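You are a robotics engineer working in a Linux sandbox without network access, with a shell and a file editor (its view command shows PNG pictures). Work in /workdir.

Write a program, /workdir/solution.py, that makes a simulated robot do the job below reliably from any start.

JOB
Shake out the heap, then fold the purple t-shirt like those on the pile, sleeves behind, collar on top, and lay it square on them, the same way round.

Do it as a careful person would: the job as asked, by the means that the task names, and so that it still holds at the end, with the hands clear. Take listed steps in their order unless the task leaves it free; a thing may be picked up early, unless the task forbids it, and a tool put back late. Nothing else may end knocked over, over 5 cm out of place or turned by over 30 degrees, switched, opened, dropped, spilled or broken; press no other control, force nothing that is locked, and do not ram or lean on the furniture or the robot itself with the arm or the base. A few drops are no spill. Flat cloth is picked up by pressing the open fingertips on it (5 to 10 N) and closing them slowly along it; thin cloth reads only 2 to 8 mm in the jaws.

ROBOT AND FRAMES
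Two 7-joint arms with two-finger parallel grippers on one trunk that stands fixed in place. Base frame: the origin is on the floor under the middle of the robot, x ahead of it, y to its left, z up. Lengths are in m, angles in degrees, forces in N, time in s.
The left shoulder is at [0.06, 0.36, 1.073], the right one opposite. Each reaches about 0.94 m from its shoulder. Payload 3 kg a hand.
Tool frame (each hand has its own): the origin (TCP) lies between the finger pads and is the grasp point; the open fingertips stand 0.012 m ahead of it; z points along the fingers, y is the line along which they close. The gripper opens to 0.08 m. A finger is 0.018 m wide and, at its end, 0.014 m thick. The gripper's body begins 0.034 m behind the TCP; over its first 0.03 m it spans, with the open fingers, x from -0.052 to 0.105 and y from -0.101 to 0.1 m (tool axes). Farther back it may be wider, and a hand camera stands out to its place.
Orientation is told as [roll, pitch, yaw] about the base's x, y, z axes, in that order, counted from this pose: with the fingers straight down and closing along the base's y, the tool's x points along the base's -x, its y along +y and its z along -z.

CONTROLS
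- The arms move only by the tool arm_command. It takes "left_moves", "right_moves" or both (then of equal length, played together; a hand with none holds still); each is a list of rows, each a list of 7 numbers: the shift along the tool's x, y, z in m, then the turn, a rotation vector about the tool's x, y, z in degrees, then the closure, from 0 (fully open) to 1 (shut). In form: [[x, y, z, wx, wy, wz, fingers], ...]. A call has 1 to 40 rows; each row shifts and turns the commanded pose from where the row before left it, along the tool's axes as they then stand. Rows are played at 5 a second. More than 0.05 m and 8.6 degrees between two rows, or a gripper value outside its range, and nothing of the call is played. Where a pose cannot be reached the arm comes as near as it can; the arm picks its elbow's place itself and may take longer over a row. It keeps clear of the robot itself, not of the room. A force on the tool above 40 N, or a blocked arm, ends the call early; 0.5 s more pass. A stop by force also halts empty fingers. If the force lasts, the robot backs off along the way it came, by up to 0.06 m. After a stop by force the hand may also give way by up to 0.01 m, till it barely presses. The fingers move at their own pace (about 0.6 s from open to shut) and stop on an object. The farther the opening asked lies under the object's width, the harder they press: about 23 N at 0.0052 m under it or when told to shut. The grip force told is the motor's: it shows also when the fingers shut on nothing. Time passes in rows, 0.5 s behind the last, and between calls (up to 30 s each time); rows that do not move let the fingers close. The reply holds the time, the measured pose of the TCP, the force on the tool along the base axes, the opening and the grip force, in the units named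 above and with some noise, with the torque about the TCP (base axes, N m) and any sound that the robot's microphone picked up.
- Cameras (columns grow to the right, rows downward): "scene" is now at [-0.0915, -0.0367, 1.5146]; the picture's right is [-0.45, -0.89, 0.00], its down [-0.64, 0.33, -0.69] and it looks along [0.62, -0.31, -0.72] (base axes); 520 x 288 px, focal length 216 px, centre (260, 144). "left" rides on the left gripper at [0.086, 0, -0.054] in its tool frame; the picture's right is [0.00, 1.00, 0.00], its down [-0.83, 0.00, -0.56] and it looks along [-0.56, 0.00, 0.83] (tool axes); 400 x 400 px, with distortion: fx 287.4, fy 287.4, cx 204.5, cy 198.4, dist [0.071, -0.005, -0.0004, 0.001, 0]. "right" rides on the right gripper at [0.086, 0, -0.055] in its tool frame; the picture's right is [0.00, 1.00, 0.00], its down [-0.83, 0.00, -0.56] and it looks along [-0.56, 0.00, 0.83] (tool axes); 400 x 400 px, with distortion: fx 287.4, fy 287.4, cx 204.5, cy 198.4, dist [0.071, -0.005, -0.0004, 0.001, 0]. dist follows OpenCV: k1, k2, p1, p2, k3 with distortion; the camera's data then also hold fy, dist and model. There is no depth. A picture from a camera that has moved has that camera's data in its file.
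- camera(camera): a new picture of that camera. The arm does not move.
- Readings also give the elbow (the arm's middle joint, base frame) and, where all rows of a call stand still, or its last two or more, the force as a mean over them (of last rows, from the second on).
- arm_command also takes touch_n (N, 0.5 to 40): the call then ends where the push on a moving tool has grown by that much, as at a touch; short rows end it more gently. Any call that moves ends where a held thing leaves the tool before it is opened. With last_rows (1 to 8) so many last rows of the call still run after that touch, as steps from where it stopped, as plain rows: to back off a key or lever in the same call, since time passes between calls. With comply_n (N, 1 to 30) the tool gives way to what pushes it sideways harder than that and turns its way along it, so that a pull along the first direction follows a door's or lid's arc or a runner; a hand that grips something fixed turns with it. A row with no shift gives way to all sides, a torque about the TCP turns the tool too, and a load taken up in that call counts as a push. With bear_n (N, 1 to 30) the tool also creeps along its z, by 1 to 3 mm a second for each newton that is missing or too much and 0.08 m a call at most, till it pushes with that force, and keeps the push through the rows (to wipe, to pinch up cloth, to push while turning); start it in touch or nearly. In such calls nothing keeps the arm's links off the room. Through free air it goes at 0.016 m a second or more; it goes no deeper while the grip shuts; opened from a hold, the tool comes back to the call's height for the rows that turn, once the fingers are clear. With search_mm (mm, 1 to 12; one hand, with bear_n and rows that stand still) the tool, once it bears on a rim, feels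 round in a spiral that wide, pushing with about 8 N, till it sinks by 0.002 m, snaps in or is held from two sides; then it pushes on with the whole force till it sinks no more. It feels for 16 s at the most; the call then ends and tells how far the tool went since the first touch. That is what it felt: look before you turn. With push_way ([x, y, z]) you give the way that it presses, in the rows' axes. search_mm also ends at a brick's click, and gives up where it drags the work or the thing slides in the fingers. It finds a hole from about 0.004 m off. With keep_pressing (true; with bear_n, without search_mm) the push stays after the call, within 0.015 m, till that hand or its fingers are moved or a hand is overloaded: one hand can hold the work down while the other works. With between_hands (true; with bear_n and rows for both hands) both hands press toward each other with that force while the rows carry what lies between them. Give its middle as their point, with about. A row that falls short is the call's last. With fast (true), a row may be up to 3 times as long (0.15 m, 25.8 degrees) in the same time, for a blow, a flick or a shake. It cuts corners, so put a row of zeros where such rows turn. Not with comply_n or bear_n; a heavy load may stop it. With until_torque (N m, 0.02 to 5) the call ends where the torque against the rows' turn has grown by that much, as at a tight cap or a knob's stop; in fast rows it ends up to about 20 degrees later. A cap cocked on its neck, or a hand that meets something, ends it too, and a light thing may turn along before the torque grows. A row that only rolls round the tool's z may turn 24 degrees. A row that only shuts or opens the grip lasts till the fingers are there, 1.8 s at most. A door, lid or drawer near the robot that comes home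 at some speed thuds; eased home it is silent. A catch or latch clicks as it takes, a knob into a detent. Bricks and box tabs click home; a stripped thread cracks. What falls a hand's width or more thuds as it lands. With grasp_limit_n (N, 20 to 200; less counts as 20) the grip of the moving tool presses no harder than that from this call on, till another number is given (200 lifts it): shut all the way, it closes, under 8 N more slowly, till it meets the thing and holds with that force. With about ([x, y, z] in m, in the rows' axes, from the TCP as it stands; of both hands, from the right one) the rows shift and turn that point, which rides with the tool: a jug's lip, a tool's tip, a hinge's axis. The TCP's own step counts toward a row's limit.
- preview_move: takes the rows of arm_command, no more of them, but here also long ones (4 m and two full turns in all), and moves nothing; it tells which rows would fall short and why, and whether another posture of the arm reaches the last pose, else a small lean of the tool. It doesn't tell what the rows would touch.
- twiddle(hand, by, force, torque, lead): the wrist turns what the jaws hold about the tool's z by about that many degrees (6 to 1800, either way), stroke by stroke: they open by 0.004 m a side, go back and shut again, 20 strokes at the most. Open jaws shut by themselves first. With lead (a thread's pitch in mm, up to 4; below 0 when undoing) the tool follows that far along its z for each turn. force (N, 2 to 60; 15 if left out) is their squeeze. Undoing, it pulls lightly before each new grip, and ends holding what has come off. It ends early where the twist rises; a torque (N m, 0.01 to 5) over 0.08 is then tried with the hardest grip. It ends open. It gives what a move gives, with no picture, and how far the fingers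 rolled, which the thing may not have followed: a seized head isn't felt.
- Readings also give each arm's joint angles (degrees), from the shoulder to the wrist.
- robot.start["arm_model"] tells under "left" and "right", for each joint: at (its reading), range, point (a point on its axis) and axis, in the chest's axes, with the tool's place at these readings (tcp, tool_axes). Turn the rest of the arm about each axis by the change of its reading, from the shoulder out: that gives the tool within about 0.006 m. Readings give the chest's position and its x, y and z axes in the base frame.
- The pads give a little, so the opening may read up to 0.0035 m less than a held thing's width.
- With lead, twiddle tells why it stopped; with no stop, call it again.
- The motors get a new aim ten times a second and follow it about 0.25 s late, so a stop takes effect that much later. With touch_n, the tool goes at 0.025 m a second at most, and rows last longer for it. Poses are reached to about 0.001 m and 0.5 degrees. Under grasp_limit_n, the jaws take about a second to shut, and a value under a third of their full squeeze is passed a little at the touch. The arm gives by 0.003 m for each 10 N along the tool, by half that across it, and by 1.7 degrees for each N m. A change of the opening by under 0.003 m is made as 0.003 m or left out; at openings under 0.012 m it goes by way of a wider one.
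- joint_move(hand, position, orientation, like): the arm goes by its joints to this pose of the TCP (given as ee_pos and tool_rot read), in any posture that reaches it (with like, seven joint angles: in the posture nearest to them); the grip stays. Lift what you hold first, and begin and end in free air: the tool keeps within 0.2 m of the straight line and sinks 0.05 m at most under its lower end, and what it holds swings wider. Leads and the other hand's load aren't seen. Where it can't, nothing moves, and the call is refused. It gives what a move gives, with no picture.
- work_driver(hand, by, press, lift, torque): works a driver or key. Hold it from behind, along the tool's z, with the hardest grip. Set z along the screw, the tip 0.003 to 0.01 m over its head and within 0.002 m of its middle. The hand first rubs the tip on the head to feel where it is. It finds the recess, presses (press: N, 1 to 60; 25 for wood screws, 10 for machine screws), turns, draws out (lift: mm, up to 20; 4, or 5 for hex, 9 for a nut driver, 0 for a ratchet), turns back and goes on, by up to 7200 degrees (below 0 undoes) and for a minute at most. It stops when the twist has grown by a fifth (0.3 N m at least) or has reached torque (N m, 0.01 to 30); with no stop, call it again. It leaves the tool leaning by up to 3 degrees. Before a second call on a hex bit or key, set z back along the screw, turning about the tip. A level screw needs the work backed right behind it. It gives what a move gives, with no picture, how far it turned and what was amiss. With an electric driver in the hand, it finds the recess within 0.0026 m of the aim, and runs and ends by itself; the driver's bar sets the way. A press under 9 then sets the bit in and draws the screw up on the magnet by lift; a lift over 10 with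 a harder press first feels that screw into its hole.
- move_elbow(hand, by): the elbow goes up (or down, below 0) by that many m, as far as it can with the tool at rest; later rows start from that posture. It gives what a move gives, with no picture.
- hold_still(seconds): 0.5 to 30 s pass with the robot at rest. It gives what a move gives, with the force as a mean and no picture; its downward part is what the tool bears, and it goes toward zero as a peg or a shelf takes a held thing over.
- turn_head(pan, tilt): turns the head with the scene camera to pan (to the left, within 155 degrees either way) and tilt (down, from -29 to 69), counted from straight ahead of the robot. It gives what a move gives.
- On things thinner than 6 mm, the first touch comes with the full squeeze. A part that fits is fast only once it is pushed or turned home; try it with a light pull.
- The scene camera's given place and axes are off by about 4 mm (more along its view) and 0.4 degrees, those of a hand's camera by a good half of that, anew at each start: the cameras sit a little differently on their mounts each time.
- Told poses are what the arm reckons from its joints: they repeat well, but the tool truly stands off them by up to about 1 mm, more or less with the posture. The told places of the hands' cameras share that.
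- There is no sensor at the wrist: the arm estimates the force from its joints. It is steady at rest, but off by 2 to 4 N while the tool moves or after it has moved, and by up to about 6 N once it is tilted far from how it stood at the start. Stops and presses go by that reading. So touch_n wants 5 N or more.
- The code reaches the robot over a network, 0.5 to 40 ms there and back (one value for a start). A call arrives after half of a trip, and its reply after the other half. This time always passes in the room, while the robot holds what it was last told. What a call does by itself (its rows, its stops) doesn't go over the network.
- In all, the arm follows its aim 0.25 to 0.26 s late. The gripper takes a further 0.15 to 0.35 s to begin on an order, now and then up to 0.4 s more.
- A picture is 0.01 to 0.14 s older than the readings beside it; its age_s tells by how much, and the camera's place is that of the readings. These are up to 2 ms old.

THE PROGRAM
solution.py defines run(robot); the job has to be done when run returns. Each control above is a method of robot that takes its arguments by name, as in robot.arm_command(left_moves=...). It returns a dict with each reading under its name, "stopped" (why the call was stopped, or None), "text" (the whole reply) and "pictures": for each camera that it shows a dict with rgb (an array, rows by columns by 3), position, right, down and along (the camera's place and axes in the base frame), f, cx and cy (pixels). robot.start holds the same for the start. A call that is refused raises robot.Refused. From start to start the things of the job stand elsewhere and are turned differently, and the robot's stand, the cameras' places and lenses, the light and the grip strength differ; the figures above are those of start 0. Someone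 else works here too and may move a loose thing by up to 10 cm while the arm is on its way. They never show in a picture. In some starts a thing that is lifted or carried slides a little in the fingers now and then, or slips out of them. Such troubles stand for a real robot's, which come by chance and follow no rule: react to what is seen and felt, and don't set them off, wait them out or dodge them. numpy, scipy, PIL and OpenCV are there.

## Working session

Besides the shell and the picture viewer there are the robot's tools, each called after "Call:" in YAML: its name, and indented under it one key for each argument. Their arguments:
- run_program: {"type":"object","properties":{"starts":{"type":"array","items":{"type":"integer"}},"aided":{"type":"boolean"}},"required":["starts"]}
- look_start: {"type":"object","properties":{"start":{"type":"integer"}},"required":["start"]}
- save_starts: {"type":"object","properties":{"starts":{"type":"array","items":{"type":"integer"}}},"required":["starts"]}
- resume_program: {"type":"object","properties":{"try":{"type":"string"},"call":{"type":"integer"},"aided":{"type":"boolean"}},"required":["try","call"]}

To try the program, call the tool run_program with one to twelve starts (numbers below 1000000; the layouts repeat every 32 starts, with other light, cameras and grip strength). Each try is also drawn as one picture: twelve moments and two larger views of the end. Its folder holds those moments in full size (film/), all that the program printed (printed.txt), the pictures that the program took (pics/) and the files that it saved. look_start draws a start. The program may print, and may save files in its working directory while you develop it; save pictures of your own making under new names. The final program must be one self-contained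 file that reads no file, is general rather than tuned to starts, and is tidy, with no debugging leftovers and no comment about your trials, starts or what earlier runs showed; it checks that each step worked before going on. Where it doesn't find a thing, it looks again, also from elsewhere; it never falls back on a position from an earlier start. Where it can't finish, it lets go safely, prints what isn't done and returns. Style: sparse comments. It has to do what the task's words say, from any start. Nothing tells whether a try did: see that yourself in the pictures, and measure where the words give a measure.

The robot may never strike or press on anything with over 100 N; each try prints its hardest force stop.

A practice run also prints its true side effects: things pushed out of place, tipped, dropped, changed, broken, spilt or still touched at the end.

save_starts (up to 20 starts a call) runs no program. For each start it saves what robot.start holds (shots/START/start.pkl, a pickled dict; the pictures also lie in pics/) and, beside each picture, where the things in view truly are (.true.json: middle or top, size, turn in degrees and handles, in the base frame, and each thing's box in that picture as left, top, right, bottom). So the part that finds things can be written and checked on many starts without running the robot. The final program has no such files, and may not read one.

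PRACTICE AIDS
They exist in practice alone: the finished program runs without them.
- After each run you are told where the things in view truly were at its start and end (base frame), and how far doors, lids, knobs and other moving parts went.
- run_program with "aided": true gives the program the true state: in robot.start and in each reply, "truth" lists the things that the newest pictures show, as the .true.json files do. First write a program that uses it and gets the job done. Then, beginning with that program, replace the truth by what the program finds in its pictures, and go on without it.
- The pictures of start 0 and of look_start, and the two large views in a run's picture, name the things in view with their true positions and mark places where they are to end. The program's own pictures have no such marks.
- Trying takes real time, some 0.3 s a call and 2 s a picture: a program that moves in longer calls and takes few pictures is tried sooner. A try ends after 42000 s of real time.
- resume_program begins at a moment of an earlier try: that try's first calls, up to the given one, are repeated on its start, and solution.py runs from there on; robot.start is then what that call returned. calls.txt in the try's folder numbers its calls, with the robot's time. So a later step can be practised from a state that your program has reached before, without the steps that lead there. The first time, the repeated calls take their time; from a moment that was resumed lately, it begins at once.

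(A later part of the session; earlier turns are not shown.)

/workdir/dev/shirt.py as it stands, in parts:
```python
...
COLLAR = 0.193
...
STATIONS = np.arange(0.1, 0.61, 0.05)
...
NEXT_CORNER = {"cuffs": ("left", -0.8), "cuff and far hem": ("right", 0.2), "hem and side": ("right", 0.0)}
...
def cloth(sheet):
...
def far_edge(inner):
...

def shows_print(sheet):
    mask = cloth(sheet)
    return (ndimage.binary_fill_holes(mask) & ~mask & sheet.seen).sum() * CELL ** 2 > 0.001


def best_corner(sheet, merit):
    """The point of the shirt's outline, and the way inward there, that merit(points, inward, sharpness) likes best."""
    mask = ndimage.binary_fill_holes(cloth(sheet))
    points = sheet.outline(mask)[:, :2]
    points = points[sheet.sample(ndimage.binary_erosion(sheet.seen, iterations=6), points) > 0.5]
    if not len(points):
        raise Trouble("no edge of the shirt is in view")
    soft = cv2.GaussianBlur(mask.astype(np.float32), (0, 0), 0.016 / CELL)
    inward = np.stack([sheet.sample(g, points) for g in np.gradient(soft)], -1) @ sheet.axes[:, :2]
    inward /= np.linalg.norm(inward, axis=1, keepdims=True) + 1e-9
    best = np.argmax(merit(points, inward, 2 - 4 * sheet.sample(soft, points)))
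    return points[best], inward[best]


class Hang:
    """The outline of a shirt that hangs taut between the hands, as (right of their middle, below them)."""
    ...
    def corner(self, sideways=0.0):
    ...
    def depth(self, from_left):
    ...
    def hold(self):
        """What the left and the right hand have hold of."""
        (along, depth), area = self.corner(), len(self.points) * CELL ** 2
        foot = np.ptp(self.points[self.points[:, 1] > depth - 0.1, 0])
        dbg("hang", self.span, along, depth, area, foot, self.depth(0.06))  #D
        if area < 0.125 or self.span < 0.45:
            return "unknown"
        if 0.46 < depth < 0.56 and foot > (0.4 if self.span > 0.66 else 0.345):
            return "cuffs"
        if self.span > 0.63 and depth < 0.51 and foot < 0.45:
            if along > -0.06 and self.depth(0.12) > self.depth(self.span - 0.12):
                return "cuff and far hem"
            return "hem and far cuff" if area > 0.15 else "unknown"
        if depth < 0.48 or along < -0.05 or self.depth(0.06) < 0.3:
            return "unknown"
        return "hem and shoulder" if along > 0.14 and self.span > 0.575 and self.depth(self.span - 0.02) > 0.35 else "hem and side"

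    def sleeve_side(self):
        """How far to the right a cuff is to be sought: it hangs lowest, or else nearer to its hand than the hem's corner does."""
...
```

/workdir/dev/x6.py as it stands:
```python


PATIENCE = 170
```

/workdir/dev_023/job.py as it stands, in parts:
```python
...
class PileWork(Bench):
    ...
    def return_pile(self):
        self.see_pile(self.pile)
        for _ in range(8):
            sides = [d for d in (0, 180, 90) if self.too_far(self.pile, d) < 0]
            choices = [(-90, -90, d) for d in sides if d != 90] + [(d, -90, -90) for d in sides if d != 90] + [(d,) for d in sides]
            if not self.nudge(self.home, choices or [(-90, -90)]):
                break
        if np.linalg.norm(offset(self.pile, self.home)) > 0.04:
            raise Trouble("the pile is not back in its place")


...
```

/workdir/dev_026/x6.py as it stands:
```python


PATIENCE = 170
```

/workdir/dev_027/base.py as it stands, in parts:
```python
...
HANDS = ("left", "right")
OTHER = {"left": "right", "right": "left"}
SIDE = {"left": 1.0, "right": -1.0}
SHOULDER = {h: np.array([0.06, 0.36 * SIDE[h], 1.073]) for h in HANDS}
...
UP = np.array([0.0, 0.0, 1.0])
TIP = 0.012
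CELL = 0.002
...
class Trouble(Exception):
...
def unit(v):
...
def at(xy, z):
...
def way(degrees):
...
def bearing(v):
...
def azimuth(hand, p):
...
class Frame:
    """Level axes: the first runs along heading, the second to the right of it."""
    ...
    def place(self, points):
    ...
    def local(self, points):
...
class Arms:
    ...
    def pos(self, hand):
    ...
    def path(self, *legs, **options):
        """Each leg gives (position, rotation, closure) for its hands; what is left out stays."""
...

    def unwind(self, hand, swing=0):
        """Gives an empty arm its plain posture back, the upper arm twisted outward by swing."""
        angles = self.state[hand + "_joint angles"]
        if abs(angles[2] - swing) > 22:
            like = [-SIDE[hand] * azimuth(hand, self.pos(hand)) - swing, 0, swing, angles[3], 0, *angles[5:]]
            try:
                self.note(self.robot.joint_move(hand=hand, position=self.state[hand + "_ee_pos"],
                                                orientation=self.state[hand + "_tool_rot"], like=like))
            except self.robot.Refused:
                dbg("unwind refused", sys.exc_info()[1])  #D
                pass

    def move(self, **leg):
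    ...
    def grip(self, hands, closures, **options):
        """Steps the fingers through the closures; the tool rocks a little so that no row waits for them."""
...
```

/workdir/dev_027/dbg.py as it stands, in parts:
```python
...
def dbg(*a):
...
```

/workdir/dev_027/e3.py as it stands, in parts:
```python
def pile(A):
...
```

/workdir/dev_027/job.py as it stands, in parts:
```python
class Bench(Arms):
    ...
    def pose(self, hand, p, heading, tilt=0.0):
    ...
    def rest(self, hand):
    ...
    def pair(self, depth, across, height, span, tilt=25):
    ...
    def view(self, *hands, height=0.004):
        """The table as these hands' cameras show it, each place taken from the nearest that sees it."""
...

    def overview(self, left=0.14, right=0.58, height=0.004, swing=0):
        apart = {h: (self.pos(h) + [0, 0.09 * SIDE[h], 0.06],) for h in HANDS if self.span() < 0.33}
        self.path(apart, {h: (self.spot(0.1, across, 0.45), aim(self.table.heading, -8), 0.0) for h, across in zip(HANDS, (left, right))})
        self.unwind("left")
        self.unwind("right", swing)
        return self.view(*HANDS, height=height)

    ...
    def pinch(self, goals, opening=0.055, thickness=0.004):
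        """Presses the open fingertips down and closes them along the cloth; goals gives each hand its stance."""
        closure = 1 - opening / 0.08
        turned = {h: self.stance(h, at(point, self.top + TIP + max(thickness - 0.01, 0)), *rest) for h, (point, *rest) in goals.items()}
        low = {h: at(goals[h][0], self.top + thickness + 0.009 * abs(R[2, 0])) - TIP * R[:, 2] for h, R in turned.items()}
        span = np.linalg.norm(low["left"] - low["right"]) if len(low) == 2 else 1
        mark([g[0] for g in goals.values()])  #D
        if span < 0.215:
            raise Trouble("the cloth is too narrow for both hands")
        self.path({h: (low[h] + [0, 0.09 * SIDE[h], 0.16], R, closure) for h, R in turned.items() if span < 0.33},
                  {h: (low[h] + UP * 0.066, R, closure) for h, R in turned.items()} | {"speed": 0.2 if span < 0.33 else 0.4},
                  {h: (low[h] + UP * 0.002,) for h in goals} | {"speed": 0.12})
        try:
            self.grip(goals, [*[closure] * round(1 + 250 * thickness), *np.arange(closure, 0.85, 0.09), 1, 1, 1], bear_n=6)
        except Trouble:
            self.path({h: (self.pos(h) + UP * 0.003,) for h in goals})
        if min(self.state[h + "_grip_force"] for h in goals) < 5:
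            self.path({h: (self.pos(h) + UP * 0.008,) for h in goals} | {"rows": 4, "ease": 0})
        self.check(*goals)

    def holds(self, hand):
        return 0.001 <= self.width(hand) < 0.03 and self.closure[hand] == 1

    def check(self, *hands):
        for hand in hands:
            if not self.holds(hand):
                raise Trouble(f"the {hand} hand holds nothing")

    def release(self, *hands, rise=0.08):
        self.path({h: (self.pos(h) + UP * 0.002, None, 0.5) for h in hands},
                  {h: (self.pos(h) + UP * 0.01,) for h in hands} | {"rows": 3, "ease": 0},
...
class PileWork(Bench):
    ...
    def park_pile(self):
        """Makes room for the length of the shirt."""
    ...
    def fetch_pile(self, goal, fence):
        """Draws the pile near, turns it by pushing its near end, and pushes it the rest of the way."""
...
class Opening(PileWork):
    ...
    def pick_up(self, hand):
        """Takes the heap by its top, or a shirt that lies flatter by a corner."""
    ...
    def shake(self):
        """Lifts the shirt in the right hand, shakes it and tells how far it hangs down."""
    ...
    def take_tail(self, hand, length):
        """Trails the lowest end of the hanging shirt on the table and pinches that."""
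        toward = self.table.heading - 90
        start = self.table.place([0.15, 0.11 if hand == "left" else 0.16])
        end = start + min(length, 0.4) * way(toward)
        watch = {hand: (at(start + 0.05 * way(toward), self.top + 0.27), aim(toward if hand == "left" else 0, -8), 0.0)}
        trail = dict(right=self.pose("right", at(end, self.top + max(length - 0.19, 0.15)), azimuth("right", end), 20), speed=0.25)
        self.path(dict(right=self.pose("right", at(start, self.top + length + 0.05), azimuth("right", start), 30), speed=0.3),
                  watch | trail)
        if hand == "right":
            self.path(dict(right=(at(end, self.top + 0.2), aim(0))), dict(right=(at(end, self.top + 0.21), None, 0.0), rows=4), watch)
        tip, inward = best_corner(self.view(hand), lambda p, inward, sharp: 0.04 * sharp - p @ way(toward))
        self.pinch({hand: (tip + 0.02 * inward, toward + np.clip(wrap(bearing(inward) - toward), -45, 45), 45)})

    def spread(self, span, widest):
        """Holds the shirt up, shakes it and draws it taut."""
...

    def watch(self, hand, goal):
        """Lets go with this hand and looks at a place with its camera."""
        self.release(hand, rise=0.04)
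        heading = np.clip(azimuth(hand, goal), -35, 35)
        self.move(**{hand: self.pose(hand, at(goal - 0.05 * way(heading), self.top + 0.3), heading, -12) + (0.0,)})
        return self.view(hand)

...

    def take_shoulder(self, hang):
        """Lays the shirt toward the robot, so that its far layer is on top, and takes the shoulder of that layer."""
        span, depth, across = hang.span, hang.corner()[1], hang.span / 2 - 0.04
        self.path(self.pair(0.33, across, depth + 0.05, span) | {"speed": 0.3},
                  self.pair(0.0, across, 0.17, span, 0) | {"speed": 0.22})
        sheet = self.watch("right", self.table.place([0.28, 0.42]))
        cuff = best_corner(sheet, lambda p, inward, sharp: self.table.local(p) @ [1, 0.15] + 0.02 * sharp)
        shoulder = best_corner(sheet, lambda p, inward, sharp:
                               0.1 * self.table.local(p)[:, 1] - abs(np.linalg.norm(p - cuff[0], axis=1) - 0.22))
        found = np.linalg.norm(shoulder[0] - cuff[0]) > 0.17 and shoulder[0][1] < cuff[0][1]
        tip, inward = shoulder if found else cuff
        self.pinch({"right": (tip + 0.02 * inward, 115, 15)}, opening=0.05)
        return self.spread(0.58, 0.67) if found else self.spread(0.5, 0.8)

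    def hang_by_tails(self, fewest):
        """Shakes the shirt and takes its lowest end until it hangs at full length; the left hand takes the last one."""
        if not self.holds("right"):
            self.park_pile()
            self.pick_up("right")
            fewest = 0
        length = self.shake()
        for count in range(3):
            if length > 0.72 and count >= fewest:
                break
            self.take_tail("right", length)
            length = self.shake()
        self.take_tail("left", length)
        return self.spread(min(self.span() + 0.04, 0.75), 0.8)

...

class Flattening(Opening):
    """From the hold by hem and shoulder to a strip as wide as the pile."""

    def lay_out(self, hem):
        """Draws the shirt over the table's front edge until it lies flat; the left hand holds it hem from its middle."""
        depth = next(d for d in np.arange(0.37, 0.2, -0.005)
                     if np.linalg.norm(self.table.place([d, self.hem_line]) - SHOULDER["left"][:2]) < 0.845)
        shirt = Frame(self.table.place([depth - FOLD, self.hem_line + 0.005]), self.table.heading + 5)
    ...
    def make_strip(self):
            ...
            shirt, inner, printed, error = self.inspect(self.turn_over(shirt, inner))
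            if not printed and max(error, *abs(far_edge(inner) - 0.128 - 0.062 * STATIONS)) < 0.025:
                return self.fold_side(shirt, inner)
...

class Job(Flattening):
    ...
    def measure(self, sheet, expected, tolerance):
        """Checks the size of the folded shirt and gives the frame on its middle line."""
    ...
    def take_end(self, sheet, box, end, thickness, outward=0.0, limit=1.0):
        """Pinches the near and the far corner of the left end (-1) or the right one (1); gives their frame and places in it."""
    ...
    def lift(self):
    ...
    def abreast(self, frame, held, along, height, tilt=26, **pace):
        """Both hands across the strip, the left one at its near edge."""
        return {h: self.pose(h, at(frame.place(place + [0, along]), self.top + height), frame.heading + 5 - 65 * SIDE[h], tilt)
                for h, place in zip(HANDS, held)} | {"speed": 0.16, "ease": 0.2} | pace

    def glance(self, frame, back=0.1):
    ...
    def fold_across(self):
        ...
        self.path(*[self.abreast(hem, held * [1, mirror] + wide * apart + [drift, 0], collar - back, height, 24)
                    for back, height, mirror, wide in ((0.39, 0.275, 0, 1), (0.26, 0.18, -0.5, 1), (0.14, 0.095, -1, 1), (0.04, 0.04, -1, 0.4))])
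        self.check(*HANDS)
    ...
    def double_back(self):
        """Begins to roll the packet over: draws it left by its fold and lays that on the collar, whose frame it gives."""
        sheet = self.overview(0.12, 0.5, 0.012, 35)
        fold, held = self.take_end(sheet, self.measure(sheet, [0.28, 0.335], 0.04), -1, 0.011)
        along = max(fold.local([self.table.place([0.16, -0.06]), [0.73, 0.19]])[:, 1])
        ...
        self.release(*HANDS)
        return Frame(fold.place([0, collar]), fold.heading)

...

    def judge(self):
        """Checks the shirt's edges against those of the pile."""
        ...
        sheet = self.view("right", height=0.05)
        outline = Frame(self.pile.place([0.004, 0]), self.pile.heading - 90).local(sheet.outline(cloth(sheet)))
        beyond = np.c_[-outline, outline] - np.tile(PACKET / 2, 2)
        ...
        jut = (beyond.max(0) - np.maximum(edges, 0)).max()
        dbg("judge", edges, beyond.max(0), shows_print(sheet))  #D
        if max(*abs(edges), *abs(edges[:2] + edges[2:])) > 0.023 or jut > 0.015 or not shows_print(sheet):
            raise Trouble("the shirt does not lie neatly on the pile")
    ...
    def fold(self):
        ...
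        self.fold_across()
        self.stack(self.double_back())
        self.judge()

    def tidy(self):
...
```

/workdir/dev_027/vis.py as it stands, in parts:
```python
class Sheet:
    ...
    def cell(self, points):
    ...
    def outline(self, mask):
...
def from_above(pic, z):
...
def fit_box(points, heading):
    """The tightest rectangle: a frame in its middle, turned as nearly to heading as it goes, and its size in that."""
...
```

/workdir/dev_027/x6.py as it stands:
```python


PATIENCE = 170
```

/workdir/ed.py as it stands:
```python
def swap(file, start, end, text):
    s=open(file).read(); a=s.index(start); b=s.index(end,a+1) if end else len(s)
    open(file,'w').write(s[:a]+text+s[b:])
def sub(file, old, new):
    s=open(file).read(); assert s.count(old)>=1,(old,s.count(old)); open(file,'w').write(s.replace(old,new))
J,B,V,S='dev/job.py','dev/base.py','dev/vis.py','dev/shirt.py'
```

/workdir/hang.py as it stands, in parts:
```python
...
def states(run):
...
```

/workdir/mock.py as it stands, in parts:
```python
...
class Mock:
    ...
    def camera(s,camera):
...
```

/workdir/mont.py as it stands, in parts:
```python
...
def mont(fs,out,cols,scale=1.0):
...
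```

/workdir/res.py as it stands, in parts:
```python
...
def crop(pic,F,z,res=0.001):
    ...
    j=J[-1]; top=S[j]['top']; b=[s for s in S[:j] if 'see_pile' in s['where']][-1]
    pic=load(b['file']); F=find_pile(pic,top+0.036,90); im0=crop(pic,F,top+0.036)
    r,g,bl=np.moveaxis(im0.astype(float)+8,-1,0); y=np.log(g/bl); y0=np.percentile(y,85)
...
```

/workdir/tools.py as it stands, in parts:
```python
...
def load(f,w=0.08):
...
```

View /workdir/pics/m.png

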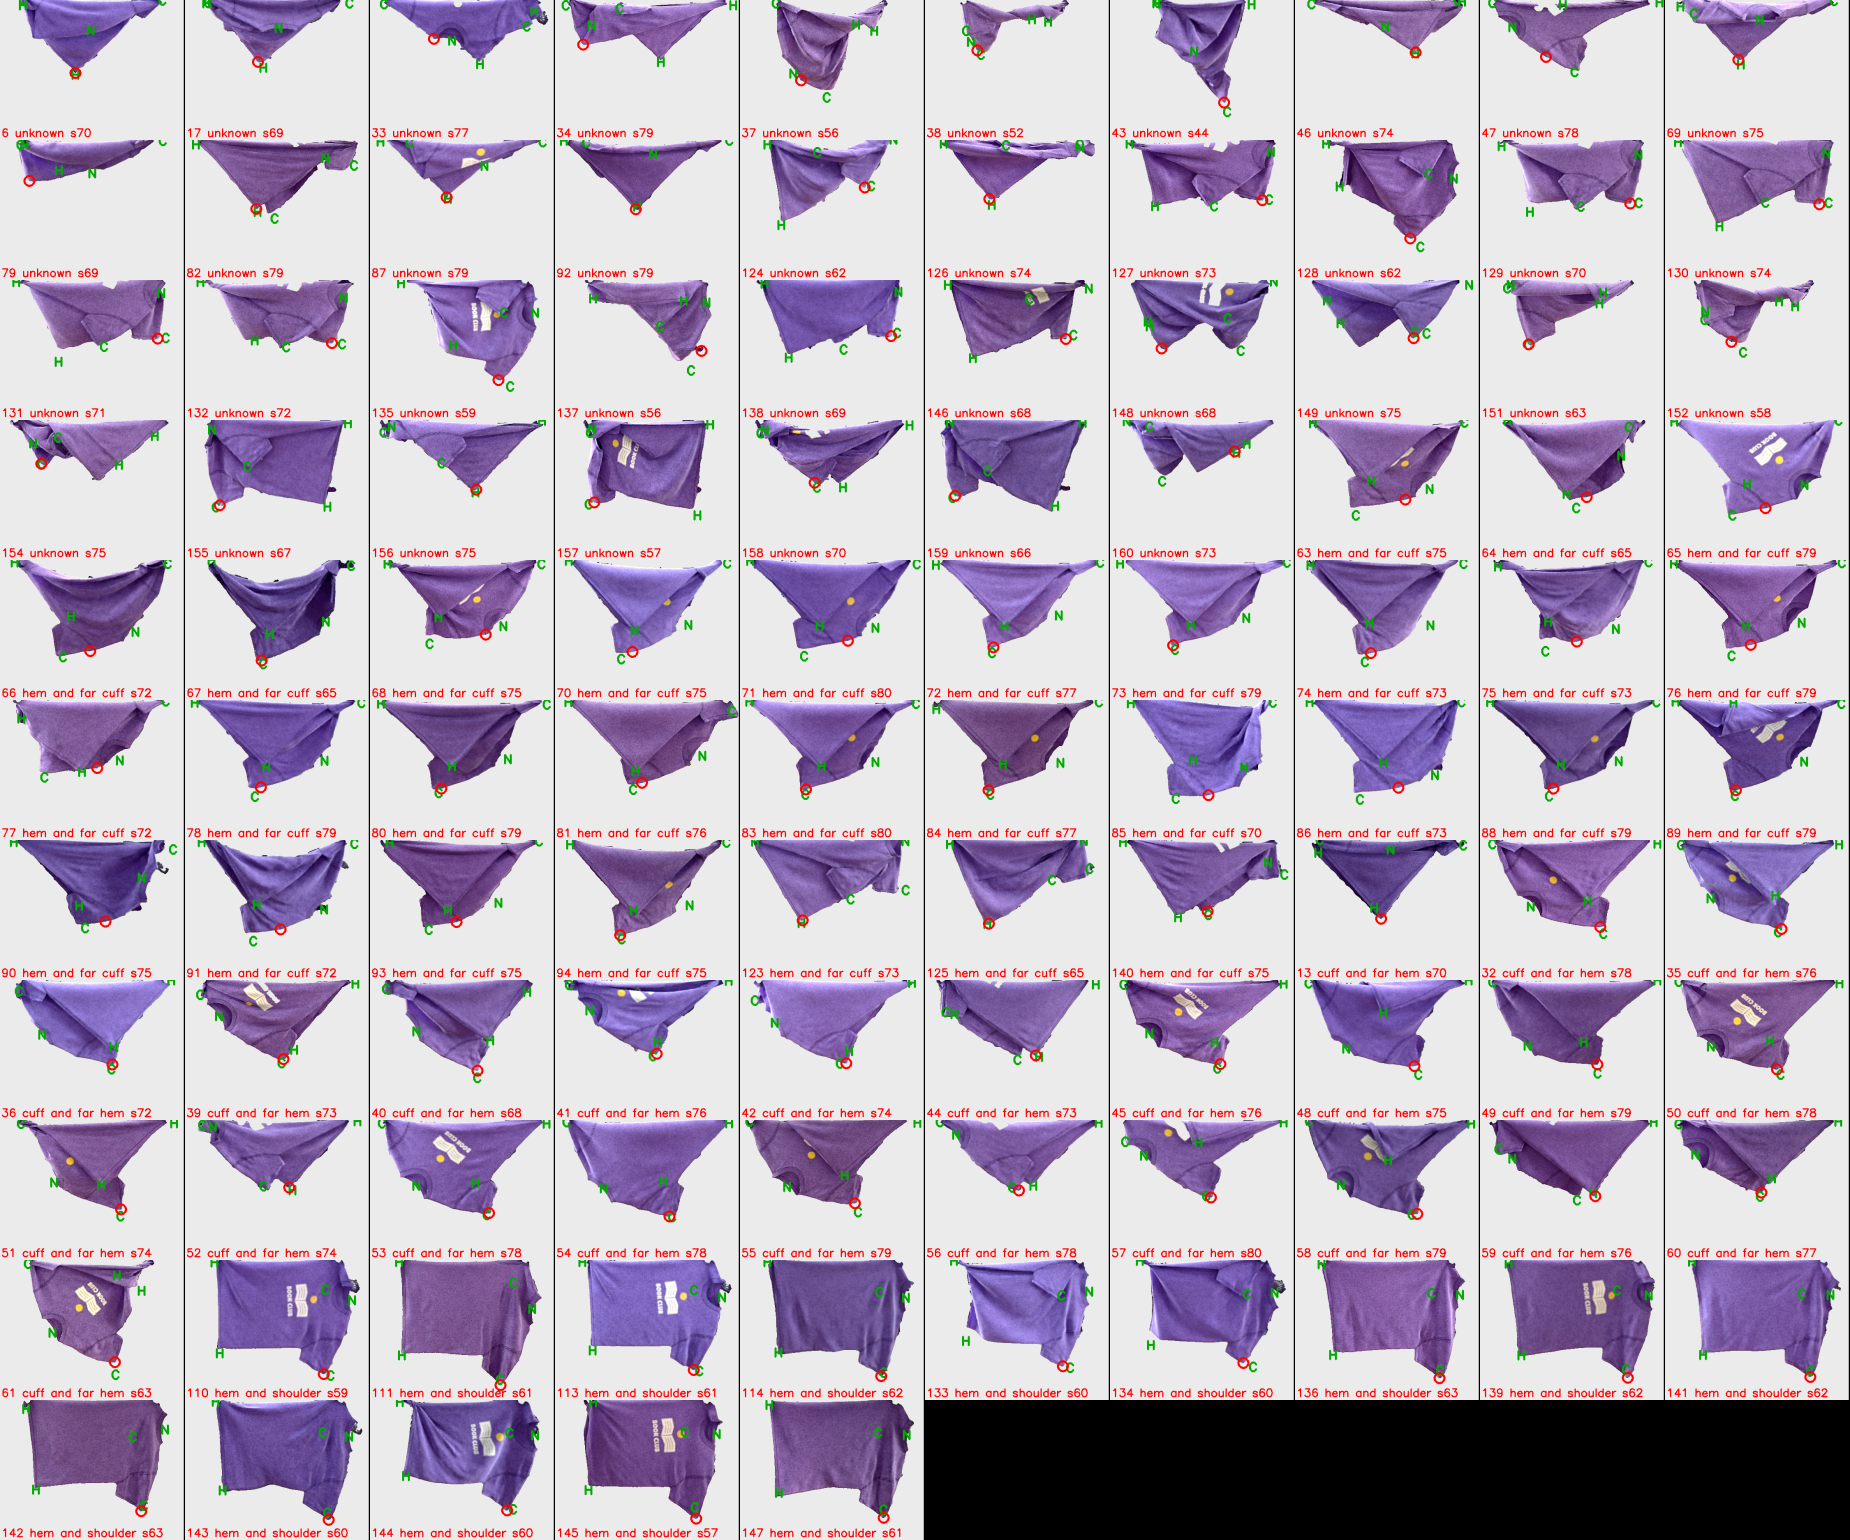

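```bash
cd /workdir && python3 - <<'E'
from t7 import *
print(sorted((round(Hang(d[1],d[2]).depth(0.58*d[2]),2),i) for i,d in enumerate(D) if Hang(d[1],d[2]).hold()=='hem and far cuff' or i in (82,149,158,156,124,6)))
E
cat > /tmp/e.py <<'E'
from ed import *
swap(S,'def shows_print','def best_corner','''def find_print(sheet, heading):
    """The frame at the foot of the print, whose second axis runs toward the hem."""
    mask, green = cloth(sheet), sheet.rgb[..., 1]
    points = sheet.points(ndimage.binary_fill_holes(mask) & ~mask & (green > 1.3 * np.median(green[mask])))
    if len(points) * CELL ** 2 < 0.001:
        raise Trouble("the shirt's front does not show")
    box, size = fit_box(points[np.linalg.norm(points - np.median(points, 0), axis=1) < 0.12], heading)
    return Frame(box.place([0, size[1] / 2]), box.heading)


''')
E
PYTHONPATH=. python3 /tmp/e.py; cat > t8.py <<'E'
from hang import *
import tools; tools.dbg=lambda *a:None
ims=[]
for run in sorted(glob.glob('runs/02*')):
    S=states(run)
    for s,n in zip(S,S[1:]):
        if 'overview' in s['where'] and 'overview' in n['where'] and 'left' in s['file'] and (S[S.index(n)+1]['where'] if n is not S[-1] else '').count('judge'):
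            sh=from_above(load(s['file']),s.get('top',0.7487)+0.025); im=sh.rgb[...,::-1].copy()
            try:
                F=find_print(sh,0); print(run,s['call'],F.origin,F.heading)
                P=sh.cell(F.place([[-0.13,0.026],[0.13,0.026],[0,0.026],[0,0],[-0.08,0],[0.08,0]]))
                im=cv2.resize(im,None,fx=2,fy=2); cv2.polylines(im,[(2*P[:,::-1]+0.5).astype(np.int32)],False,(0,0,255)); ims.append(im[340:780,220:640])
            except Trouble as t: print(run,t)
mont(ims,'pics/m.png',4,1)
E
sed -i 's/S\[S.index(n)+1\]/S[[x is n for x in S].index(True)+1]/' t8.py; python3 t8.py
```

```text
[(np.float64(0.2), 149), (np.float64(0.21), 124), (np.float64(0.23), 6), (np.float64(0.28), 82), (np.float64(0.29), 123), (np.float64(0.29), 125), (np.float64(0.29), 158), (np.float64(0.32), 77), (np.float64(0.32), 140), (np.float64(0.34), 156), (np.float64(0.35), 72), (np.float64(0.35), 73), (np.float64(0.36), 93), (np.float64(0.37), 64), (np.float64(0.37), 68), (np.float64(0.37), 80), (np.float64(0.37), 83), (np.float64(0.37), 84), (np.float64(0.38), 76), (np.float64(0.38), 78), (np.float64(0.38), 81), (np.float64(0.38), 88), (np.float64(0.38), 89), (np.float64(0.39), 63), (np.float64(0.39), 70), (np.float64(0.39), 71), (np.float64(0.39), 75), (np.float64(0.4), 74), (np.float64(0.4), 90), (np.float64(0.4), 94), (np.float64(0.42), 65), (np.float64(0.42), 66), (np.float64(0.42), 86), (np.float64(0.42), 91), (np.float64(0.44), 67), (np.float64(0.45), 85)]
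runs/025_start2 67 [ 0.66278004 -0.02779265] -4.205352783203125
runs/026_start46 182 [0.61291123 0.05205208] 3.2704880237579346
runs/026_start61 197 [ 0.63930769 -0.02146154] -11.309928894042969
runs/027_start84 195 [0.60929019 0.04697522] 0.8303154110908508
runs/027_start87 185 [0.60146657 0.01932952] -1.6365814208984375
```

View /workdir/pics/m.png

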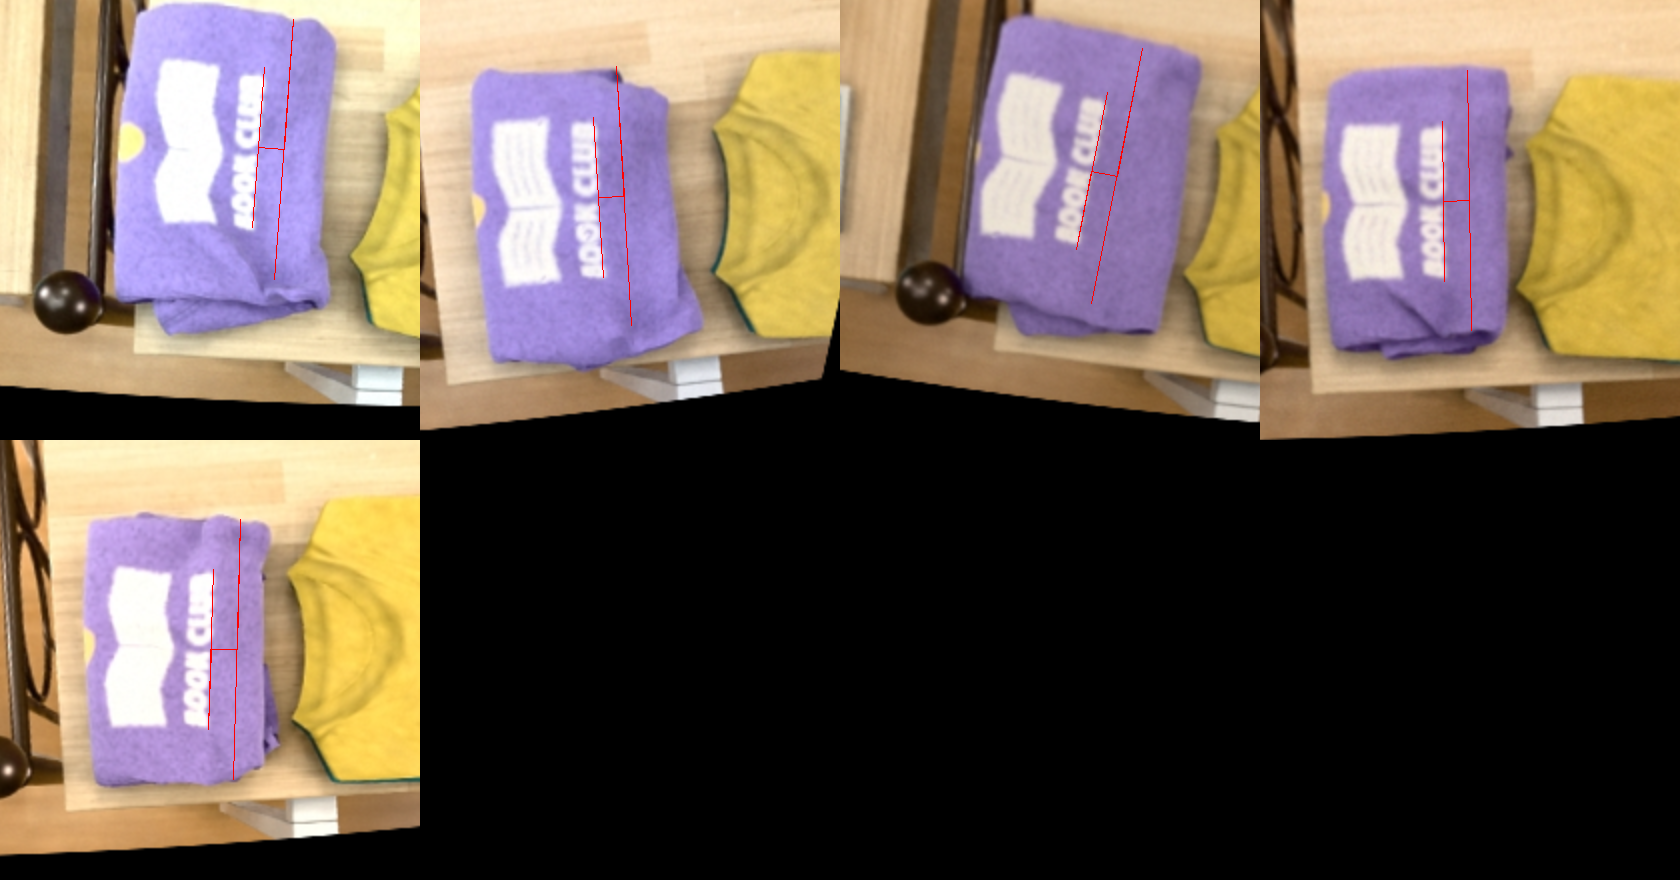

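```bash
cd /workdir && cat > /tmp/e.py <<'E'
from ed import *
sub(S,'"hem and far cuff" if area > 0.15 else','"hem and far cuff" if area > 0.15 and self.depth(0.58 * self.span) > 0.3 else')
swap(J,'''        self.path({h: (low[h] + [0, 0.09''','    def holds','''        self.path({h: (low[h] + [0, 0.09 * SIDE[h], 0.16], R, closure) for h, R in turned.items() if span < 0.33},
                  {h: (low[h] + UP * 0.066, R, closure) for h, R in turned.items()} | {"speed": 0.2 if span < 0.33 else 0.4},
                  {h: (low[h] + UP * 0.002,) for h in goals} | {"speed": 0.12})
        self.gather(goals, closure, thickness, 6)
        empty = [h for h in goals if not self.holds(h)]
        if empty:
            dbg("TROUBLE second pinch", empty)  #D
            self.path({h: (low[h] + UP * 0.015,) for h in empty}, {h: (low[h] + UP * 0.02, None, closure) for h in empty},
                      {"rows": 3}, {h: (low[h],) for h in empty} | {"speed": 0.05})
            self.gather(empty, closure, thickness + 0.012, 9)
        self.check(*goals)

    def gather(self, hands, closure, thickness, force):
        try:
            self.grip(hands, [*[closure] * round(1 + 250 * thickness), *np.arange(closure, 0.85, 0.09), 1, 1, 1], bear_n=force)
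        except Trouble:
            self.path({h: (self.pos(h) + UP * 0.003,) for h in hands})
        if min(self.state[h + "_grip_force"] for h in hands) < 5:
            self.path({h: (self.pos(h) + UP * 0.008,) for h in hands} | {"rows": 4, "ease": 0})

''')
sub(J,'''None, 0.0), rows=4), watch)
''','''None, 0.0), rows=4), watch)
        self.unwind(hand, slack=60)
''')
swap(J,'    def watch(self','    def take_shoulder','''    def watch(self, hand, goal, alone=False):
        """Lets go with this hand, or with both if it is to work alone, and looks at a place with its camera."""
        self.release(*(HANDS if alone else [hand]), rise=0.04)
        heading = np.clip(azimuth(hand, goal), -35, 35)
        aside = {OTHER[hand]: self.rest(OTHER[hand])} if alone else {}
        self.path(aside | {hand: self.pose(hand, at(goal - 0.05 * way(heading), self.top + 0.3), heading, -12) + (0.0,)})
        self.unwind(hand, slack=60)
        return self.view(hand)

    def take_corner(self, hang, hand, sideways, alone=False):
        """Trails the shirt onto the table and moves one hand over to a corner that hangs free."""
        span, (along, depth) = hang.span, hang.corner(sideways)
        expected = unit([1, -sideways]) @ self.table.axes
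        across = np.clip(0.3 - 0.08 * SIDE[hand] - along, max(span / 2 - 0.08, 0.2), span / 2 + 0.1)
        self.path(self.pair(-0.03, max(across, 0.28), hang.corner()[1] + 0.1, span),
                  self.pair(-0.03, max(across, 0.28), max(depth - 0.03, 0.17), span) | {"speed": 0.25},
                  self.pair(0.33, across, max(depth - 0.2, 0.15), span, 10) | {"speed": 0.25})
        goal = self.table.place([max(0.06, 0.43 - depth), across + along])
        tip, inward = best_corner(self.watch(hand, goal, alone), lambda p, inward, sharp:
                                  0.06 * sharp + 0.06 * inward @ expected - np.linalg.norm(p - goal, axis=1) / 2 - 0.4 * p[:, 0])
        point = tip + 0.02 * inward
        point += self.table.axes[0] * max(0.015 - self.table.local(point)[0], 0)
        self.pinch({hand: (point, np.clip(bearing(inward), -45, 45), 45)})
        if alone:
            return self.hang_by_tails()
        span = np.hypot(depth, along - SIDE[hand] * span / 2) - 0.025
        return self.spread(span - 0.01, min(span + 0.08, 0.8))

''')
swap(J,'    def hang_by_tails','class Flattening','''    def hang_by_tails(self):
        """Shakes the shirt and takes its lowest end until it hangs at full length; the left hand takes the last one."""
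        length = self.shake()
        for _ in range(3):
            if length > 0.62:
                break
            self.take_tail("right", length)
            length = self.shake()
        self.take_tail("left", length)
        return self.spread(min(self.span() + 0.04, 0.75), 0.8)

    def open_out(self):
        if not self.holds("right"):
            self.park_pile()
            self.pick_up("right")
        hang = self.hang_by_tails()
        for count in range(10):
            hold = hang.hold()
            dbg("hold", hold)  #D
            if hold == "hem and shoulder":
                return
            if hold == "hem and far cuff":
                hang = self.take_shoulder(hang)
            elif hold in NEXT_CORNER and count != 5:
                hang = self.take_corner(hang, *NEXT_CORNER[hold])
            else:
                # Hung from a cuff, the shirt's lowest end is the far corner of its hem.
                hang = self.take_corner(hang, "right", hang.sleeve_side(), alone=True)
        raise Trouble("the shirt did not open out")


''')
sub(B,'def unwind(self, hand, swing=0):','def unwind(self, hand, swing=0, slack=22):')
sub(B,'swing) > 22:','swing) > slack:')
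sub(J,'''            if not printed and max(error, *abs(far_edge(inner) - 0.128 - 0.062 * STATIONS)) < 0.025:''',
'''            if not printed and error < 0.027 and abs(far_edge(inner) - 0.124 - 0.042 * STATIONS).max() < 0.022:''')
sub(J,'''        return {h: self.pose(h, at(frame.place(place + [0, along]), self.top + height), frame.heading + 5 - 65 * SIDE[h], tilt)
                for h, place in zip(HANDS, held)} | {"speed": 0.16, "ease": 0.2} | pace
''','''        poses = {h: self.pose(h, at(frame.place(place + [0, along]), self.top + height), frame.heading + 5 - 65 * SIDE[h], tilt)
                 for h, place in zip(HANDS, held)}
        return {h: (p - TIP * at(R[:, 2], 0), R) for h, (p, R) in poses.items()} | {"speed": 0.16, "ease": 0.2} | pace
''')
sub(J,'(0.14, 0.095, -1, 1), (0.04, 0.04, -1, 0.4)','(0.13, 0.095, -1, 1), (0.022, 0.04, -1, 0.4)')
sub(J,'''lays that on the collar, whose frame it gives."""''','''lays that on the collar."""''')
sub(J,'[0.28, 0.335], 0.04)','[0.28, 0.33], 0.04)')
swap(J,'        return Frame(fold.place([0, collar]), fold.heading)','    def judge','''
    def see_doubled(self):
        """The doubled packet, the frame in the middle of its right edge, and where in that the print ends."""
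        sheet = self.overview(0.1, 0.48, 0.025, 35)
        foot = find_print(sheet, self.table.heading)
        middle = foot.local(self.measure(sheet, [0.28, 0.19], 0.05).origin)[0]
        along = foot.local(sheet.outline(cloth(sheet)))[:, 1].max()
        return sheet, Frame(foot.place([middle, along]), foot.heading), -along

    def stack(self):
        """Brings the pile's collar up to the packet's and rolls the packet onto it."""
        edge = self.see_doubled()[1]
        for skew in range(11):
            berth = Frame(edge.place([-0.004, 0.008]), edge.heading - skew)
            if np.linalg.norm(berth.place([-0.125, 0.355]) - SHOULDER["left"][:2]) < 0.865:
                break
        goal = Frame(berth.place([0, COLLAR]), berth.heading + 90)
        dbg("berth", edge, skew, goal)  #D
        self.move(left=self.rest("left"))
        self.fetch_pile(goal, self.table.local(edge.origin)[1] - 0.012)
        sheet, edge, foot = self.see_doubled()
        start, held = self.take_end(sheet, edge, 1, 0.018, limit=foot + 0.028)
        # The hands end where the cloth between them belongs once the collar lies on the pile's.
        length = 0.326 + edge.local(start.origin)[1] - foot
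        berth = Frame(self.pile.place([COLLAR, 0.004]), self.pile.heading - 90)
        dbg("roll", foot, length, held)  #D
        self.topped = True

        def leg(share, along, height, tilt, **pace):
            frame = Frame(start.origin + share * (berth.origin - start.origin), start.heading + share * (berth.heading - start.heading))
            return self.abreast(frame, held, along, height, tilt, **pace)

        self.path(self.lift(), leg(0, 0.03, 0.11, 20), leg(0.6, 0.19, 0.145, 26), leg(1, 0.3, 0.115, 22), leg(1, length, 0.075, 18, ease=0.6))
        self.check(*HANDS)
        self.release(*HANDS)
        self.stacked = True

''')
sub(J,'''        dbg("judge", edges, beyond.max(0), shows_print(sheet))  #D
        if max(*abs(edges), *abs(edges[:2] + edges[2:])) > 0.023 or jut > 0.015 or not shows_print(sheet):''','''        skew = find_print(sheet, self.pile.heading).heading - self.pile.heading
        dbg("judge", edges, beyond.max(0), skew)  #D
        if max(*abs(edges), *abs(edges[:2] + edges[2:])) > 0.023 or jut > 0.015 or abs(skew) > 8:''')
sub(J,'''        self.stack(self.double_back())
''','''        self.double_back()
        self.stack()
''')
E
PYTHONPATH=. python3 /tmp/e.py; grep -n "along + SIDE\|along - SIDE" dev_027/job.py dev/job.py; python3 - <<'E'
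from hang import *
for run in sorted(glob.glob('runs/02*')):
    for s in states(run):
        if 'judge' in s['where']:
            try: print(run,find_print(from_above(load(s['file']),s.get('top',0.7487)+0.05),90).heading)
            except Trouble as t: print(run,t)
E
cat mk.sh; cat dev/x4.py
```

```text
dev_027/job.py:342:        span = np.hypot(depth, along - SIDE[hand] * span / 2) - 0.025
dev/job.py:356:        span = np.hypot(depth, along - SIDE[hand] * span / 2) - 0.025
runs/025_start2 78.69007110595703
runs/026_start46 88.21009063720703
runs/026_start61 77.00537872314453
runs/027_start84 90.0
runs/027_start87 92.41950941085815
cd /workdir; for s in "$@"; do python3 mock.py $s > /tmp/m$s 2>&1 & done; wait; for s in "$@"; do echo == $s; tail -n 25 /tmp/m$s; grep -h '^#' mock/$s/trace.txt | grep 'packet\|handy\|plan' | cut -c1-150; done


def setup(robot):
    job = Job(robot)
    job.top, job.table = 0.7487, Frame([0.4569, 0.1022], -2.5)
    job.home = Frame([0.6746, -0.6748], 9.7)
    job.pile = Frame([0.6941, -0.829], 3.4)
    job.hem_line = max(0.035, job.table.local([0.7, 0.12])[1])
    measure = job.measure
    job.measure = lambda sheet, expected, tol: measure(sheet, expected, 0.2)
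    return job


def run(robot):
    job = setup(robot)
    def back():
        shirt, inner, printed, error = job.inspect(Frame([0.749, 0.0771], -0.1))
        job.fold_side(shirt, inner)
        job.fold_across()
        job.stack(job.double_back())
        job.judge()
    job.persist(back, 1)
    if job.stacked: job.persist(job.tidy, 1)
```

```bash
cd /workdir && cat > /tmp/e.py <<'E'
from ed import *
sub(J,'for count in range(10):','for _ in range(8):')
sub(J,' and count != 5:',':')
sub(J,'self.pile.place([0.004, 0])','self.pile.place([0.004, 0.004])')
sub('dev/x4.py','job.stack(job.double_back())','job.double_back(); job.stack()')
sub('dev/x6.py','170','260')
sub('res.py','im0=crop(pic,F,top+0.036)','im0=crop(pic,F,top+0.029)')
E
PYTHONPATH=. python3 /tmp/e.py; ./build.sh dev/x4.py; FLAT=0.749,0.06,-1,0.4569,0.1022,-2.5,0.7487 timeout 250 bash mk.sh 0 | cut -c1-200 | tail -30; ./build.sh dev/x6.py; timeout 280 bash mk.sh 0 1 | cut -c1-200 | tail -40; sed -n 1,200p mock.py | head -120
```

```text
== 0
back: the shirt's front does not show
end 49.70000000000018 Frame([0.7,-0.83],3.0) ((0.709, -0.791), -4) [-0.2375,-0.9466] [0.0917,-0.7642]
== 0
fold: the shirt did not open out
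fold: the shirt did not open out
Not done: the shirt does not lie neatly folded on the pile.
end 516.3999999999838 Frame([0.7134,-0.8037],-2.0) ((0.709, -0.791), -4) [-0.1682,-0.6806] [-0.0171,-0.5417]
# plan 0.0157 [[0,0.0106,260]]
# plan 0.0104 []
== 1
73 ['left CLOSE 0.23', 'left CLOSE 0.24']
fold: the shirt did not open out
216 ['left CLOSE 0.23', 'left CLOSE 0.24']
282 ['left CLOSE 0.24']
fold: the shirt did not open out
Not done: the shirt does not lie neatly folded on the pile.
end 503.49999999998306 Frame([0.7537,-0.5719],3.3) ((0.737, -0.573), 4) [-0.1378,-0.5318] [0.0098,-0.3931]
# plan 0.1201 [[90,0.0481,-161.2],[90,0.1056,-8.755],[270,0.0408,300]]
# plan 0.0829 [[90,0.1025,-7.691],[270,0.039,300]]
# plan 0.0332 [[270,0.0393,300]]
# plan 0.0163 []
import sys,os,glob,json
seed=int(sys.argv[1]); D='/workdir/mock/%d'%seed; os.makedirs(D,exist_ok=True); os.chdir(D)
for f in glob.glob('*.png'): os.remove(f)
exec(open('/workdir/solution.py').read())
rng=np.random.default_rng(seed)
LAY=[((0.47,0.10),-4.75,(0.709,-0.791),-4),((0.449,0.146),2.25,(0.737,-0.573),4),((0.46,0.24),4.5,(0.786,-0.505),10),((0.44,0.09),-4,(0.675,-0.714),-9)][seed%4]
class Mock:
    class Refused(Exception): pass
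    def __init__(s):
        s.T=Frame(LAY[0],LAY[1]); s.P=Frame(LAY[2],LAY[3]); s.z=0.745; s.t=0; s.n=0
        h=0.03; g=np.array([(i,j) for i in range(-13,14) for j in range(25)])
        ok=[cv2.pointPolygonTest(PATTERN.astype(np.float32),(float(i*h),float(j*h)),True)>-0.011 for i,j in g]
        g=g[ok]; idx={tuple(k):n for n,k in enumerate(g)}; s.uv=g*h; s.E=[]
        for d in ((1,0),(0,1),(1,1),(1,-1)):
            for par in (0,1):
                e=np.array([(n,idx[(i+d[0],j+d[1])]) for (i,j),n in idx.items() if (i+d[0],j+d[1]) in idx and (i if d[0] else j)%2==par])
                s.E.append((e[:,0],e[:,1],h*np.hypot(*d),1.0 if 0 in d else 0.0))
        s.Q=np.array([[idx[k] for k in q] for (i,j) in idx for q in ([(i,j),(i+1,j),(i+1,j+1)],[(i,j),(i+1,j+1),(i,j+1)],[(i,j),(i+1,j),(i,j+1)],[(i,j),(i,j+1),(i-1,j+1)]) if all(k in idx for k in q)])
        c=s.uv[s.Q].mean(1); s.pr=(abs(c[:,0])<0.07)&(abs(c[:,1]-0.45)<0.05)
        q=Frame([0,0],rng.uniform(0,360)).place(s.uv-[0,0.35]); s.x=np.c_[q+s.T.place([0.225,0.38]),np.full(len(q),s.z+0.003)]+rng.normal(0,0.001,(len(q),3)); s.v=s.x*0
        s.p={'left':np.array([0.56,0,1.05]),'right':np.array([0.37,-0.45,1.05])}; s.R={k:DOWN.copy() for k in HANDS}; s.c={k:0. for k in HANDS}; s.g={}; s.inf=True
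        k=rng.integers(len(q)); p0=s.x[k].copy(); top=at(s.T.place([0.225,0.38]),1.6); keep=s.p['left']
        s.g['left']=(np.array([k]),np.zeros((1,3)))
        for p in np.r_[np.linspace(p0,top,10),[top]*8,np.linspace(top,at(top,0.78),15)]: s.step({'left':(s.x[k].copy(),p,DOWN)})
        if os.environ.get('FLAT'):
            x,y,hd,tx,ty,th,s.z=eval(os.environ['FLAT']); s.T=Frame([tx,ty],th); s.P=Frame([0.7,-0.83],3); uv=s.uv.copy(); uv[:,0]=np.minimum(uv[:,0],0.276-uv[:,0])
            s.x=np.c_[Frame([x,y],hd).place(uv),np.full(len(uv),s.z+0.003)]; s.v=s.x*0
        s.g={}; s.inf=False; s.step({}); s.t=0; s.start=s.reply()
    def step(s,mv,n=60):
        dt=0.2/n; s.t+=0.2
        for it in range(n):
            x0=s.x; s.v*=1-2.0*dt; s.v[:,2]-=9.8*dt; x=x0+s.v*dt
            for rep in range(4):
              for h,(ids,off) in s.g.items():
                a,b,R=mv.get(h,(s.p[h],s.p[h],s.R[h])); x[ids]=a+(b-a)*(it+1)/n+off@R.T
              for i,j,L,k in s.E:
                d=x[j]-x[i]; l=np.sqrt((d*d).sum(1))+1e-9; e=(l-L)/l*0.5; e=np.where(e>0,e,np.maximum(e,-1)*(0.03*k+0.002)); d*=e[:,None]; x[i]+=d; x[j]-=d
            for F,lo,hi,z in ((s.T,np.array([-9.,-9]) if s.inf else np.zeros(2),np.array([9.,9]),s.z+0.003),(s.P,-np.array([.175,.14]),np.array([.175,.14]),s.z+0.042)):
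                if s.inf and F is s.P: continue
                q=F.local(x); m=np.minimum(q-lo,hi-q); side=m.min(1)
                if F is s.P: z=s.z+0.042*np.clip(side/0.02+1,0,1); hit=x[:,2]<z; side=side*0+9; hit&=z>s.z+0.003
                else: hit=(side>0)&(x[:,2]<z)
                pen=z-x[:,2]; w=hit&(side<pen)
                if w.any(): x[w,:2]-=F.axes[m[w].argmin(1)]*side[w,None]
                u=hit&~w; x[u,2]+=pen[u]; d=(x-x0)[u,:2]; l=np.linalg.norm(d,axis=1)+1e-12; x[u,:2]-=d*np.minimum(1,0.5*pen[u]/l)[:,None]
            s.v=(x-x0)/dt; s.x=x
    def reply(s,**k):
        s.n+=1; r={'time':round(s.t,1),'stopped':None,'text':'','pictures':{}}
        for h in HANDS:
            r.update({h+'_ee_pos':s.p[h].tolist(),h+'_tool_rot':Rot.from_matrix(s.R[h]@DOWN).as_euler('xyz',degrees=True).tolist(),h+'_contact_force':[0,0,0],h+'_width':0.006 if h in s.g else round(0.08*(1-s.c[h]),4),h+'_grip_force':0,h+'_joint angles':[0]*7,h+'_elbow':[0,0,1.4]})
        if seed%2: r['truth']=[]
        return r|k
    def turn_head(s,**k): return s.reply()
    move_elbow=turn_head
    def hold_still(s,seconds):
        for _ in range(int(seconds*5)): s.step({})
        return s.reply()
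    def joint_move(s,hand,position,orientation,like=None):
        s.p[hand]=np.array(position); s.R[hand]=rpy(*orientation); return s.reply()
    def arm_command(s,left_moves=None,right_moves=None,fast=False,touch_n=None,bear_n=None,**k):
        M={h:m for h,m in zip(HANDS,(left_moves,right_moves)) if m}; warn=set(); assert not(fast and bear_n)
        n=len(next(iter(M.values()))); assert n<=40 and all(len(m)==n for m in M.values())
        for i in range(n):
            mv={}
            for h,m in M.items():
                r=np.array(m[i]); f=3 if fast else 1; assert np.linalg.norm(r[:3])<=0.05*f and np.linalg.norm(r[3:6])<=8.6*f,r
                p=s.p[h]+s.R[h]@r[:3]; R=s.R[h]@Rot.from_rotvec(r[3:6],degrees=True).as_matrix()
                if stretch(h,p,R)>0.712: warn.add('%s REACH %.2f'%(h,stretch(h,p,R)))
                if stretch(h,p,R)<0.24: warn.add('%s CLOSE %.2f'%(h,stretch(h,p,R)))
                if abs(wrist_turn(h,p,to_angles(h,p,R)[2]))>150: warn.add(h+' WRIST')
                if p[2]+(PALM@R[2]).min()<s.z+0.003: warn.add(h+' PALM')
                if touch_n and p[2]<s.z+TIP: s.p[h]=at(p,s.z+TIP); return s.reply(stopped='touch')
                if i==0: s.w0=0.08*(1-s.c[h])
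                if r[6]>0.95 and s.c[h]<=0.95:
                    q=(s.x-p)@R; d=np.hypot(q[:,0],q[:,1]*0.8); ids=np.where((d<0.022)&(abs(q[:,2])<0.04))[0]
                    if len(ids) and s.w0>0.065: ids=ids[np.linalg.norm(s.uv[ids]-s.uv[ids[0]],axis=1)<0.05]
                    if len(ids): s.g[h]=(ids,q[ids]*[1,0.2,0.3])
                if r[6]<0.8: s.g.pop(h,None)
                q=s.P.local(p)
                if p[2]<s.z+0.03 and r[6]<0.1 and (abs(q)<[0.192,0.157]).all() and (p-s.p[h])[:2]@(s.P.origin-p[:2])>0:
                    a=bearing(R[:,0])-bearing(s.R[h][:,0]); loc=s.P.local(s.p[h]); F=Frame(p,s.P.heading+wrap(a)); s.P=Frame(F.place(-np.clip(loc,[-.191,-.156],[.191,.156])),F.heading)
                elif bear_n and r[6]<0.1 and (abs(q)<0.1).all(): s.P=Frame(s.P.origin+0.7*(p-s.p[h])[:2],s.P.heading)
                mv[h]=(s.p[h],p,R); s.p[h],s.R[h],s.c[h]=p,R,r[6]
            if np.linalg.norm(s.p['left']-s.p['right'])<0.2: warn.add('HANDS NEAR')
            if s.g or abs(s.v).max()>0.05: s.step(mv)
            else: s.t+=0.2
        for _ in range(2): s.step({})
        s.t+=0.1
        if warn: print(s.n,sorted(warn)[-3:])
        return s.reply(text='\n'.join(sorted(warn)[-3:]))
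    def camera(s,camera):
        if camera=='scene':
            al=np.r_[way(-12)*np.cos(.49),-np.sin(.49)]; ri=at(way(-102),0); pic=dict(position=np.array([-0.09,-0.015,1.53]),right=ri,down=np.cross(al,ri),along=al,f=216.,cx=260.,cy=144.); size=(288,520,3)
        else:
            R=s.R[camera]; pic=dict(position=s.p[camera]+R@[0.086,0,-0.054],right=R[:,1],down=R@[-0.8264,0,-0.5632],along=R@[-0.5632,0,0.8264],f=287.,cx=200.,cy=200.); size=(400,400,3)
        im=np.full(size,(90,60,40),np.uint8); uv=np.indices(size[:2]).reshape(2,-1).T[:,::-1]
        down=rays(pic,uv)[:,2]<0
        q=s.T.local(on_plane(pic,uv,UP*s.z)); im.reshape(-1,3)[down&(q>0).all(1)&(q<[0.75,1.5]).all(1)]=(220,190,140)
        q=s.P.local(on_plane(pic,uv,UP*(s.z+0.038))); im.reshape(-1,3)[down&(abs(q)<[.173,.138]).all(1)]=(195,170,50)
        X=s.x[s.Q]; d=X.mean(1)-pic['position']; front=(np.cross(X[:,1]-X[:,0],X[:,2]-X[:,0])*d).sum(1)<0; P=project(pic,X)
        for k in np.argsort(-np.linalg.norm(d,axis=1)):
            if ((X[k]-pic['position'])@pic['along']).min()>0.02: cv2.fillConvexPoly(im,(P[k]*16).astype(np.int32),(230,230,230) if front[k] and s.pr[k] and X[k,0,2]>0.85 else (130,100,190) if front[k] else (110,80,170),shift=4)
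        pic['rgb']=im; cv2.imwrite('%03d_%s.png'%(s.n,camera),im[...,::-1])
        return s.reply(pictures={camera:pic})
m=Mock(); run(m); print('end',m.t,_f(m.P),LAY[2:],_f(m.P.local(m.x).min(0)),_f(m.P.local(m.x).max(0)))
```

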